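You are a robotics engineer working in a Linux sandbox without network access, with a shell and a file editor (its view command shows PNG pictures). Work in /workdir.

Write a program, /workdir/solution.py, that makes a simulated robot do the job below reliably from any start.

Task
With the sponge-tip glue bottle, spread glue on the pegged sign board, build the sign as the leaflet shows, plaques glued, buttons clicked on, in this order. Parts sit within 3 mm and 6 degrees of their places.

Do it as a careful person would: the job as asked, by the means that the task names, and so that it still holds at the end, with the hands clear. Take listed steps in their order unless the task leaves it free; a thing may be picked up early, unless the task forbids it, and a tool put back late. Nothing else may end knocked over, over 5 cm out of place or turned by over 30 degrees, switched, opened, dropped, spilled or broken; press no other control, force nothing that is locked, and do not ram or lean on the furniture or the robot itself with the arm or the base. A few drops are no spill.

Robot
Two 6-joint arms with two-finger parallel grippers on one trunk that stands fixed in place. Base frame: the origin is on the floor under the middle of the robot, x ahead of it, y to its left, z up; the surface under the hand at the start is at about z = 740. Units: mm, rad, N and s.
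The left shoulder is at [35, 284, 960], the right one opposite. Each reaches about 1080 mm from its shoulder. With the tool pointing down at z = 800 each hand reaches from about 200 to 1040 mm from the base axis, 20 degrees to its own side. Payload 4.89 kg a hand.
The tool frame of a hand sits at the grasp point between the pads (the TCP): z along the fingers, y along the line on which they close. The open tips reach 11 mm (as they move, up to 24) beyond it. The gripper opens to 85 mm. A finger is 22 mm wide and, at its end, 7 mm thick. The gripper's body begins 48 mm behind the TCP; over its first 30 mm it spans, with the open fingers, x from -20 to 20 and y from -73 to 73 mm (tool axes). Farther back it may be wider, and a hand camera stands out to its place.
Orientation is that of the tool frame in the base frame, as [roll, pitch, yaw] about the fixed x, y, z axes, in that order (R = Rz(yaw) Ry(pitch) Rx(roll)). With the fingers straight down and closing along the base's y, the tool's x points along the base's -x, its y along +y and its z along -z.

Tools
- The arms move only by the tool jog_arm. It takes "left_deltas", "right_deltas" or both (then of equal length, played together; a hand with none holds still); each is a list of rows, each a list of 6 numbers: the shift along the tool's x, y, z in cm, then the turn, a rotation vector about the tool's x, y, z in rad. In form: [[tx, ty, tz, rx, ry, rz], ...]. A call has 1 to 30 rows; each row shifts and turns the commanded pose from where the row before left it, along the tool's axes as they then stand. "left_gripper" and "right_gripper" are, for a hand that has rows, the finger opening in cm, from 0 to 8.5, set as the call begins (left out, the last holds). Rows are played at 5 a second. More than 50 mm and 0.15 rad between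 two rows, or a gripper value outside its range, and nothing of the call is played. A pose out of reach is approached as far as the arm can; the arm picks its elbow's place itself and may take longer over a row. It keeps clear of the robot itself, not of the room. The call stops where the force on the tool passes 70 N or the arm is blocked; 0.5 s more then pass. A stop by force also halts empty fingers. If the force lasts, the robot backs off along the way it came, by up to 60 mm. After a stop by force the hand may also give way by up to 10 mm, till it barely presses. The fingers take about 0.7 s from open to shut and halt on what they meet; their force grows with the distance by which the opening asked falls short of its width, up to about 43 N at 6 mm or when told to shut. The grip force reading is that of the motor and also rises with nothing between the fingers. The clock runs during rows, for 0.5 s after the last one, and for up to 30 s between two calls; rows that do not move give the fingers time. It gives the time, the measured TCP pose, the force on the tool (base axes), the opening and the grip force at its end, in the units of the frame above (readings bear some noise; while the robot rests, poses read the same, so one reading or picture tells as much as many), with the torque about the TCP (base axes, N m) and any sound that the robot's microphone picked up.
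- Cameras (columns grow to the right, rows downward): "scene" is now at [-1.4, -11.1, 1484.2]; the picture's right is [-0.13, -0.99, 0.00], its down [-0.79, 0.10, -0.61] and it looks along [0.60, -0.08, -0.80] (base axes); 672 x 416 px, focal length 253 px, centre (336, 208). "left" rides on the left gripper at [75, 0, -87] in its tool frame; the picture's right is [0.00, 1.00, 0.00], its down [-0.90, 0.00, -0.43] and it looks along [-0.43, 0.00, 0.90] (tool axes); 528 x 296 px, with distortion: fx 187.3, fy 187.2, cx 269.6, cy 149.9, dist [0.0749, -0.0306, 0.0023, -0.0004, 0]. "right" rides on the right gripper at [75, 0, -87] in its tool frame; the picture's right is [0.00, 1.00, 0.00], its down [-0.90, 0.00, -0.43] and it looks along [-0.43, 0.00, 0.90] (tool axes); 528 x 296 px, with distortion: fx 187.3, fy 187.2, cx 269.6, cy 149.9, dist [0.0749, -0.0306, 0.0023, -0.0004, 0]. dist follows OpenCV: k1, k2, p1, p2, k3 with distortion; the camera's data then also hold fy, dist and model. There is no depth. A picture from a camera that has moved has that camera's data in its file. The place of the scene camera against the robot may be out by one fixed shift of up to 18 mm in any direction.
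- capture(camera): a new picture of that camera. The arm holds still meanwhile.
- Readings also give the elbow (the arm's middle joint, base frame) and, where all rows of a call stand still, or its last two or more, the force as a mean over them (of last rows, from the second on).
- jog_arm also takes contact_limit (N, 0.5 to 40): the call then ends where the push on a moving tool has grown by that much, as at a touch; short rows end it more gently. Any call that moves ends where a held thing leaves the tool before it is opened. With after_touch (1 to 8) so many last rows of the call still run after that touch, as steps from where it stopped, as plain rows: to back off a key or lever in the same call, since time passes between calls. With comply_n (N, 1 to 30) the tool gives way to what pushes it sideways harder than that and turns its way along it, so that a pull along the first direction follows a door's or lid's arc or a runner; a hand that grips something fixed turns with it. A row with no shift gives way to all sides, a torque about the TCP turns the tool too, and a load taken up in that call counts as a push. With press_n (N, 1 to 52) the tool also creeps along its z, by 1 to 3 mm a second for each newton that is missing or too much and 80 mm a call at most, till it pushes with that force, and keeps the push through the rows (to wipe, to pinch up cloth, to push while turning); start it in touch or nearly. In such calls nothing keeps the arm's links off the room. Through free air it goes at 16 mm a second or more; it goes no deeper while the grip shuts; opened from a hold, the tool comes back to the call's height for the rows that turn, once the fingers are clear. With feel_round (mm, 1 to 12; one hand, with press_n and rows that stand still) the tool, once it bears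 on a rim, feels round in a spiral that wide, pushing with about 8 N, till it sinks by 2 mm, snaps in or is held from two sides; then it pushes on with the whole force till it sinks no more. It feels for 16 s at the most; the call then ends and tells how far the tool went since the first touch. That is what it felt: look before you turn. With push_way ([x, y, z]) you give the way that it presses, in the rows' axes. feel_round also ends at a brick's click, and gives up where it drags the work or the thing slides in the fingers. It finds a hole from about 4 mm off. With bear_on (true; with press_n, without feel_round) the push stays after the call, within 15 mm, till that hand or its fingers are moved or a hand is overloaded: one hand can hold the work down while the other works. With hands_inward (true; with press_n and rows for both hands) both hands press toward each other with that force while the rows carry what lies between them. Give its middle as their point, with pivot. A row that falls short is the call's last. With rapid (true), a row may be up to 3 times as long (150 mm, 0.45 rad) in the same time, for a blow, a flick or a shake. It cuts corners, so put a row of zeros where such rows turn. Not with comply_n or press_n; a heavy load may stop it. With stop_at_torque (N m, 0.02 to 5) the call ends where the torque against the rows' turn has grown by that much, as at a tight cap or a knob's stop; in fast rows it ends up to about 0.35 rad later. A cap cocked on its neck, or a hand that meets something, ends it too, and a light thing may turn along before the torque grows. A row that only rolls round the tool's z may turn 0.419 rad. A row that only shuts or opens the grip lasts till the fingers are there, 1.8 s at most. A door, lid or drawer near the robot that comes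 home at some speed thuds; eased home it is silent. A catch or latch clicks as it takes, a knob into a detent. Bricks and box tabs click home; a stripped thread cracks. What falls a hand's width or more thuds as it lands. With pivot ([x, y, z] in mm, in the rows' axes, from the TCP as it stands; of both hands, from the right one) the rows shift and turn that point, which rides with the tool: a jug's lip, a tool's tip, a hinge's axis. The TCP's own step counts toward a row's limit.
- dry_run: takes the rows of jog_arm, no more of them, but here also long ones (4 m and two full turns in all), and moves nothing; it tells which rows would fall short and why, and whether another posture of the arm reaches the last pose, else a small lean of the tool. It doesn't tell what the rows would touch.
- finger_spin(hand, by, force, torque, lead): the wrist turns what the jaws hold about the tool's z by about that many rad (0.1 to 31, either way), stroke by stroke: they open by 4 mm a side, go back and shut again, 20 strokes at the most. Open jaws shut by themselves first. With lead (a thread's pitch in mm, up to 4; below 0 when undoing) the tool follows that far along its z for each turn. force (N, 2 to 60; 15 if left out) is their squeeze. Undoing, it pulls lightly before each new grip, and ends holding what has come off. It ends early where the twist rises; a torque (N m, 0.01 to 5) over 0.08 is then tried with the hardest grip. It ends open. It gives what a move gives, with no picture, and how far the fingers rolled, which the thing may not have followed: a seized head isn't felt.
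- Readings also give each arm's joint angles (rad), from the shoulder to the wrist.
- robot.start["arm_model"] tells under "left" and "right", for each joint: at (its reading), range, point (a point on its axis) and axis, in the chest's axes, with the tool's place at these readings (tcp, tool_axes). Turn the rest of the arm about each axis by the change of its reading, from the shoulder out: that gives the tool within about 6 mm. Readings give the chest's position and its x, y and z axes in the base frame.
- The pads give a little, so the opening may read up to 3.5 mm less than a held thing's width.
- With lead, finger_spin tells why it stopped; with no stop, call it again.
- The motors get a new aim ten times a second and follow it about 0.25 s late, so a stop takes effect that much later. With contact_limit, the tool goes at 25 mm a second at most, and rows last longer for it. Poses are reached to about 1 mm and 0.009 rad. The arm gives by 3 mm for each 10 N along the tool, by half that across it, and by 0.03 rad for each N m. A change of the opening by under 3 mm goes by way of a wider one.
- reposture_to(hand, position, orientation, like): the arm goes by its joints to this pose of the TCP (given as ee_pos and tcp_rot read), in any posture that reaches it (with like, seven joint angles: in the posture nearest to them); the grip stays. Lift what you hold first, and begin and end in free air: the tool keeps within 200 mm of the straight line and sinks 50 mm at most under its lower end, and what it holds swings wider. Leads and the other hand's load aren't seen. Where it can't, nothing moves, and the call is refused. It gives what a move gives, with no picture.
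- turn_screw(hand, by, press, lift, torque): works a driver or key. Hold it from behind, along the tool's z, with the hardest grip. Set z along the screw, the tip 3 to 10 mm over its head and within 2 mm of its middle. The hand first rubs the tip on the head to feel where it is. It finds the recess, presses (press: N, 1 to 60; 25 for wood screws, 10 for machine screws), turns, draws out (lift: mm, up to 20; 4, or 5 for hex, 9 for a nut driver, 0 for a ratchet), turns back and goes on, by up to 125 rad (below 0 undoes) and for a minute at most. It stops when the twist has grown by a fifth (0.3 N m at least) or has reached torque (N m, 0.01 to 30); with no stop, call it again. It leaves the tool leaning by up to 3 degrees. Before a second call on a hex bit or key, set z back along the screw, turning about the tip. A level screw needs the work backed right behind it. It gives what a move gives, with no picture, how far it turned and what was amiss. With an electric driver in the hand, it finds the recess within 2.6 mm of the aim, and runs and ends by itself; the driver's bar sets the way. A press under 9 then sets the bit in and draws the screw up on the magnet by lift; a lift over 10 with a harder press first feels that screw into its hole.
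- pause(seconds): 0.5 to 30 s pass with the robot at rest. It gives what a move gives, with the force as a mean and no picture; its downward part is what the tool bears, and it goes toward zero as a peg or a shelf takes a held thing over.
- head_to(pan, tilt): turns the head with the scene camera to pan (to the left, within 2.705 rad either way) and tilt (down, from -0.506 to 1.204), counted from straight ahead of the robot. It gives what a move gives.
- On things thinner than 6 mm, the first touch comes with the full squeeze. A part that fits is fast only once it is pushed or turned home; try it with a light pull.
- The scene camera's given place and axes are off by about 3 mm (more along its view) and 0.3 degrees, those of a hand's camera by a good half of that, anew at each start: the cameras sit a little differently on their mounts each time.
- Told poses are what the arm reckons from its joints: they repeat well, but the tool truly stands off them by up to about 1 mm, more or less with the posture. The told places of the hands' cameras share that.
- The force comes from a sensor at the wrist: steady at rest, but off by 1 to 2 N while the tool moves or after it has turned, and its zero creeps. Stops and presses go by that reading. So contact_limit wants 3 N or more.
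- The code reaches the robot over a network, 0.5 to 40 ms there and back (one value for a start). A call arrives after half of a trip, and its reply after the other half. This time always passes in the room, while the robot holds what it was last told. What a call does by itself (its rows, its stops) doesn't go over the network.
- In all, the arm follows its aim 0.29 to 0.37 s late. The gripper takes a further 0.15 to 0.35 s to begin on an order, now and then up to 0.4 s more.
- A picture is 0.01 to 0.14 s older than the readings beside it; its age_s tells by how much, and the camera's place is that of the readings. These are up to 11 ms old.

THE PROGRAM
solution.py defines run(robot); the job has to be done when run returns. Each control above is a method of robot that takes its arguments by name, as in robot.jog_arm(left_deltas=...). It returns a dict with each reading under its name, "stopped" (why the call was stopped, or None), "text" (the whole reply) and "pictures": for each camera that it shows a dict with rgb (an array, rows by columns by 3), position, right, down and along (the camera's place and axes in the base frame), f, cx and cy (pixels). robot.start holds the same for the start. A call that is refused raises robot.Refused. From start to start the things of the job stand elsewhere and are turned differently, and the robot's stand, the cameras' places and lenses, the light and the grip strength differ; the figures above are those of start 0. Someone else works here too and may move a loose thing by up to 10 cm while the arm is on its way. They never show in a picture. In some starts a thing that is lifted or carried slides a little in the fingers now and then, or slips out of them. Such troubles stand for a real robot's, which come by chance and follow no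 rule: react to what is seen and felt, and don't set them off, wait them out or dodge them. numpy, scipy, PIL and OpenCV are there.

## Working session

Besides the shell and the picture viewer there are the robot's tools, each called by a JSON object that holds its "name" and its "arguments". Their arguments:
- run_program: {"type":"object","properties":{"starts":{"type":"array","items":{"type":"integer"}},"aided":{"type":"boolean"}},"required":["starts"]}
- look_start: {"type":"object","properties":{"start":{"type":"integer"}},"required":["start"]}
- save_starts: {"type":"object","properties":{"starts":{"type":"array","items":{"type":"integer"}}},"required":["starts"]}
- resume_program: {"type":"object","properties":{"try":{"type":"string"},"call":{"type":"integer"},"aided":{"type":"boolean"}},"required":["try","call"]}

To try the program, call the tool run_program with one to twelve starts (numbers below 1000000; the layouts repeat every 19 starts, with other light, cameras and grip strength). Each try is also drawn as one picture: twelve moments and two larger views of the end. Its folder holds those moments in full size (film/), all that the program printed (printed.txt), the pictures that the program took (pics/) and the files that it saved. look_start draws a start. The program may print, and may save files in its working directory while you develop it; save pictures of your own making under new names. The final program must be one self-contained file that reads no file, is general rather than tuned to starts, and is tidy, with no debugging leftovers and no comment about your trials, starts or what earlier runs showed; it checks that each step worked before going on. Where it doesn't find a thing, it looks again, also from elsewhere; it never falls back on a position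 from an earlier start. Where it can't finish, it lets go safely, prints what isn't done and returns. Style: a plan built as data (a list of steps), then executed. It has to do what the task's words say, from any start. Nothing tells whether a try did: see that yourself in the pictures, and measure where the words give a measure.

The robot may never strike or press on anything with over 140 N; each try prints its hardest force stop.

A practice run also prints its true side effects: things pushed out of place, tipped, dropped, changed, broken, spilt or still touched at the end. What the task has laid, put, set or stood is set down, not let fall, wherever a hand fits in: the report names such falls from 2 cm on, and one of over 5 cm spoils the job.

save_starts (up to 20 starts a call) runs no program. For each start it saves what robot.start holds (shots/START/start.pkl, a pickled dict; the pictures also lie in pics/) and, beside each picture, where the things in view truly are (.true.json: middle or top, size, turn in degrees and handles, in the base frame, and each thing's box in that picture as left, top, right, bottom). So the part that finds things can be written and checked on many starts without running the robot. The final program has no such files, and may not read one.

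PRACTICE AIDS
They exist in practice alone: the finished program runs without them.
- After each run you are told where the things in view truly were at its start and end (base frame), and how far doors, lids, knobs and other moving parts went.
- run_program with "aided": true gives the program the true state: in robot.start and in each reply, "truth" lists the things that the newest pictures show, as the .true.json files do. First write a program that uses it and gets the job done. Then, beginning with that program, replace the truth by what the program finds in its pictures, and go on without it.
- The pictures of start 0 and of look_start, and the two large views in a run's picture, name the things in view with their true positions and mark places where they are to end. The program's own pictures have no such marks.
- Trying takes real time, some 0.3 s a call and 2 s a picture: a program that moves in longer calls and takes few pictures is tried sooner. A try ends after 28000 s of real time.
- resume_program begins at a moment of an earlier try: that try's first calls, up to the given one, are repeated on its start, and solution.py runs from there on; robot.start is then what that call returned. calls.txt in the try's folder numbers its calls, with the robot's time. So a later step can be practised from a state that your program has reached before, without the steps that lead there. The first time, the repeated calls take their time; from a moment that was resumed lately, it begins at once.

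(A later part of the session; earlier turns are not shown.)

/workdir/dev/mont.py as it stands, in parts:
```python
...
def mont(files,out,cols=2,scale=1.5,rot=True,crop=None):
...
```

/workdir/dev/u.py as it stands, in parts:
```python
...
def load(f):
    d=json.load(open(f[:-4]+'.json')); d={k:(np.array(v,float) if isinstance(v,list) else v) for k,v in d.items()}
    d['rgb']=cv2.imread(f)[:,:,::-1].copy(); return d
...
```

```bash
cd /workdir
ls runs/027_start207/pics | grep png | sed -n '80,100p' | tr '\n' ' '; grep -c capture <(head -651 runs/027_start207/calls.txt); cat dev/mont.py dev/u.py | cut -c1-200 | head -40; sed -n '70,100p' dev/lib.py | cut -c1-260
```

```text
342_left.png 345_left.png 352_left.png 359_left.png 362_left.png 364_left.png 366_left.png 372_left.png 384_left.png 389_right.png 392_right.png 395_right.png 402_right.png 419_right.png 423_left.png 425_left.png 427_left.png 433_left.png 446_left.png 449_left.png 452_left.png 140
import sys,cv2,numpy as np
def mont(files,out,cols=2,scale=1.5,rot=True,crop=None):
    ims=[cv2.imread(f) if isinstance(f,str) else f for f in files]
    if crop: ims=[i[crop[1]:crop[3],crop[0]:crop[2]] for i in ims]
    if rot: ims=[i[::-1,::-1] for i in ims]
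    ims=[cv2.resize(i,None,fx=scale,fy=scale,interpolation=cv2.INTER_CUBIC) for i in ims]
    h=max(i.shape[0] for i in ims); w=max(i.shape[1] for i in ims)
    ims=[cv2.copyMakeBorder(i,0,h-i.shape[0]+2,0,w-i.shape[1]+2,cv2.BORDER_CONSTANT) for i in ims]
    while len(ims)%cols: ims.append(np.zeros_like(ims[0]))
    cv2.imwrite(out,np.vstack([np.hstack(ims[i:i+cols]) for i in range(0,len(ims),cols)]))
import numpy as np, cv2, json, pickle
def load(f):
    d=json.load(open(f[:-4]+'.json')); d={k:(np.array(v,float) if isinstance(v,list) else v) for k,v in d.items()}
    d['rgb']=cv2.imread(f)[:,:,::-1].copy(); return d
def K(c): return np.array([[c['f'],0,c['cx']],[0,c.get('fy',c['f']),c['cy']],[0,0,1.]])
def ray(c,uv):
    n=cv2.undistortPoints(np.array(uv,float).reshape(-1,1,2),K(c),np.array(c.get('dist',np.zeros(5)),float)).reshape(-1,2)
    return n[:,:1]*c['right']+n[:,1:]*c['down']+c['along']
def hit(c,uv,z):
    r=ray(c,uv); return c['position']+r*((z-c['position'][2])/r[:,2:])
def proj(c,P):
    M=np.array([c['right'],c['down'],c['along']]); Q=(np.array(P,float).reshape(-1,3)-c['position'])@M.T
    return cv2.projectPoints(Q,np.zeros(3),np.zeros(3),K(c),np.array(c.get('dist',np.zeros(5)),float))[0].reshape(-1,2)
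def ortho(c,x0,x1,y0,y1,z,res):
    X,Y=np.meshgrid(np.arange(x1,x0,-res),np.arange(y1,y0,-res),indexing='ij')
    P=np.stack([X,Y,0*X+z],-1).reshape(-1,3)
    M=np.array([c['right'],c['down'],c['along']]); Q=(P-c['position'])@M.T
    uv=proj(c,P); bad=(Q[:,2]<1)|(np.hypot(Q[:,0],Q[:,1])>1.7*Q[:,2]); uv[bad]=-9
    return cv2.remap(c['rgb'][:,:,::-1],uv.reshape(*X.shape,2).astype(np.float32),None,cv2.INTER_CUBIC)
        def __getitem__(s,i):
            if isinstance(i,slice): return [s[j] for j in range(*i.indices(len(s)))]
            c=list.__getitem__(s,i)
            if isinstance(c,dict):
                v=View(dict(c,rgb=cv2.imdecode(c['rgb'],1)),M.get(c['hand'],np.eye(4)),c['tool'],c['w']); v.c=c; v.index=i; s[i]=c=v
            return c
    return Lazy([c for k,c in L if k=='view']),[e for e in L if e[0]!='view']
def mkjob(s,e):
    class R: start=pickle.load(open(f'/workdir/shots/{s%19}/start.pkl','rb'))
    j=Job(R); K={k.name:k for k in LOOSE_KINDS}
    j.board,j.middle,j.mats=e['board'],e['middle'],e['mats']; j.leaflet=Thing(LEAFLET,e['leaflet']); j.left.wall=j.middle[1]+600
    j.loose=[Thing(K[n],p) for n,p in e['loose']]; j.mounted=[Thing(K[n],p) for n,p in e['mounted']]; return j
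```

```bash
cd /workdir && cat > dev/t207.py <<'EOF'
from lib import *
import u
fs=[f'/workdir/runs/027_start207/pics/{n}_right.png' for n in (656,658,661,667,669,685)]
for f in fs: print(f[-14:], u.load(f)['position'], u.load(f)['along'])
mont(fs,'/workdir/v/a.png',cols=2,scale=1.2)
EOF
./py dev/t207.py
```

```text
Traceback (most recent call last):
  File "/workdir/dev/t207.py", line 4, in <module>
    for f in fs: print(f[-14:], u.load(f)['position'], u.load(f)['along'])
                                ~~~~~~^^^
  File "/workdir/dev/u.py", line 3, in load
    d=json.load(open(f[:-4]+'.json')); d={k:(np.array(v,float) if isinstance(v,list) else v) for k,v in d.items()}
                ~~~~^^^^^^^^^^^^^^^^
FileNotFoundError: [Errno 2] No such file or directory: '/workdir/runs/027_start207/pics/656_right.json'
```

View /workdir/v/a.png

```text
The path /workdir/v/a.png does not exist. Please provide a valid path.
```

```bash
cd /workdir && ls runs/027_start207/pics | grep png | sed -n '140,152p' | tr '\n' ' '
```

```text
680_right.png 683_right.png 690_right.png 704_right.png 709_right.png 711_right.png 714_right.png 720_right.png 723_right.png 739_right.png 741_right.png 743_right.png 745_right.png 
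```

```bash
cd /workdir && ls runs/027_start207/pics | grep png | sort -n | sed -n '139,150p' | tr '\n' ' '; cat > dev/t207.py <<'EOF'
from lib import *
import u
al=sorted(glob.glob('/workdir/runs/027_start207/pics/*.png'),key=lambda f:int(f.split('/')[-1].split('_')[0]))
fs=al[143:149]
for f in fs: print(f[-14:], u.load(f)['position'], u.load(f)['along'])
mont(fs,'/workdir/v/a.png',cols=2,scale=1.2)
EOF
./py dev/t207.py
```

```text
678_right.png 680_right.png 683_right.png 690_right.png 704_right.png 709_right.png 711_right.png 714_right.png 720_right.png 723_right.png 739_right.png 741_right.png /709_right.png [ 206.5 -184.2  956.3] [ 0.   0.1 -1. ]
/711_right.png [ 269.  -179.4  956.5] [-0.    0.1  -0.99]
/714_right.png [ 213.1 -243.3  901.2] [-0.    0.09 -1.  ]
/720_right.png [ 181.3  -95.5 1008.9] [ 0.1  -0.   -0.99]
/723_right.png [ 293.7 -176.7 1009.3] [ 0.09  0.   -1.  ]
/739_right.png [ 478.3 -153.5  998.6] [ 0.08  0.04 -1.  ]
```

View /workdir/v/a.png

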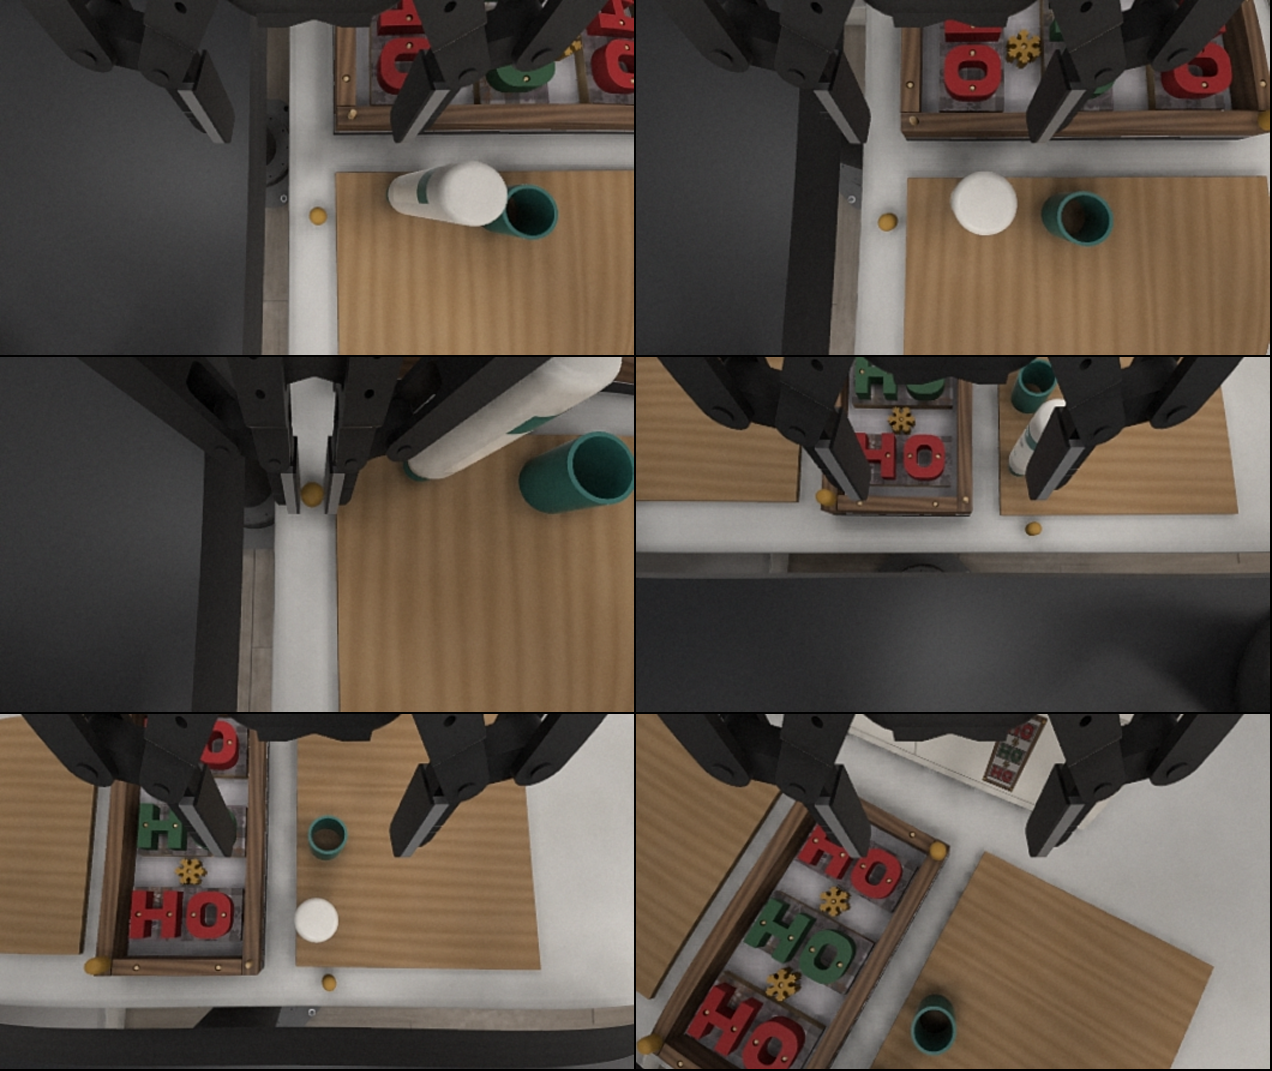

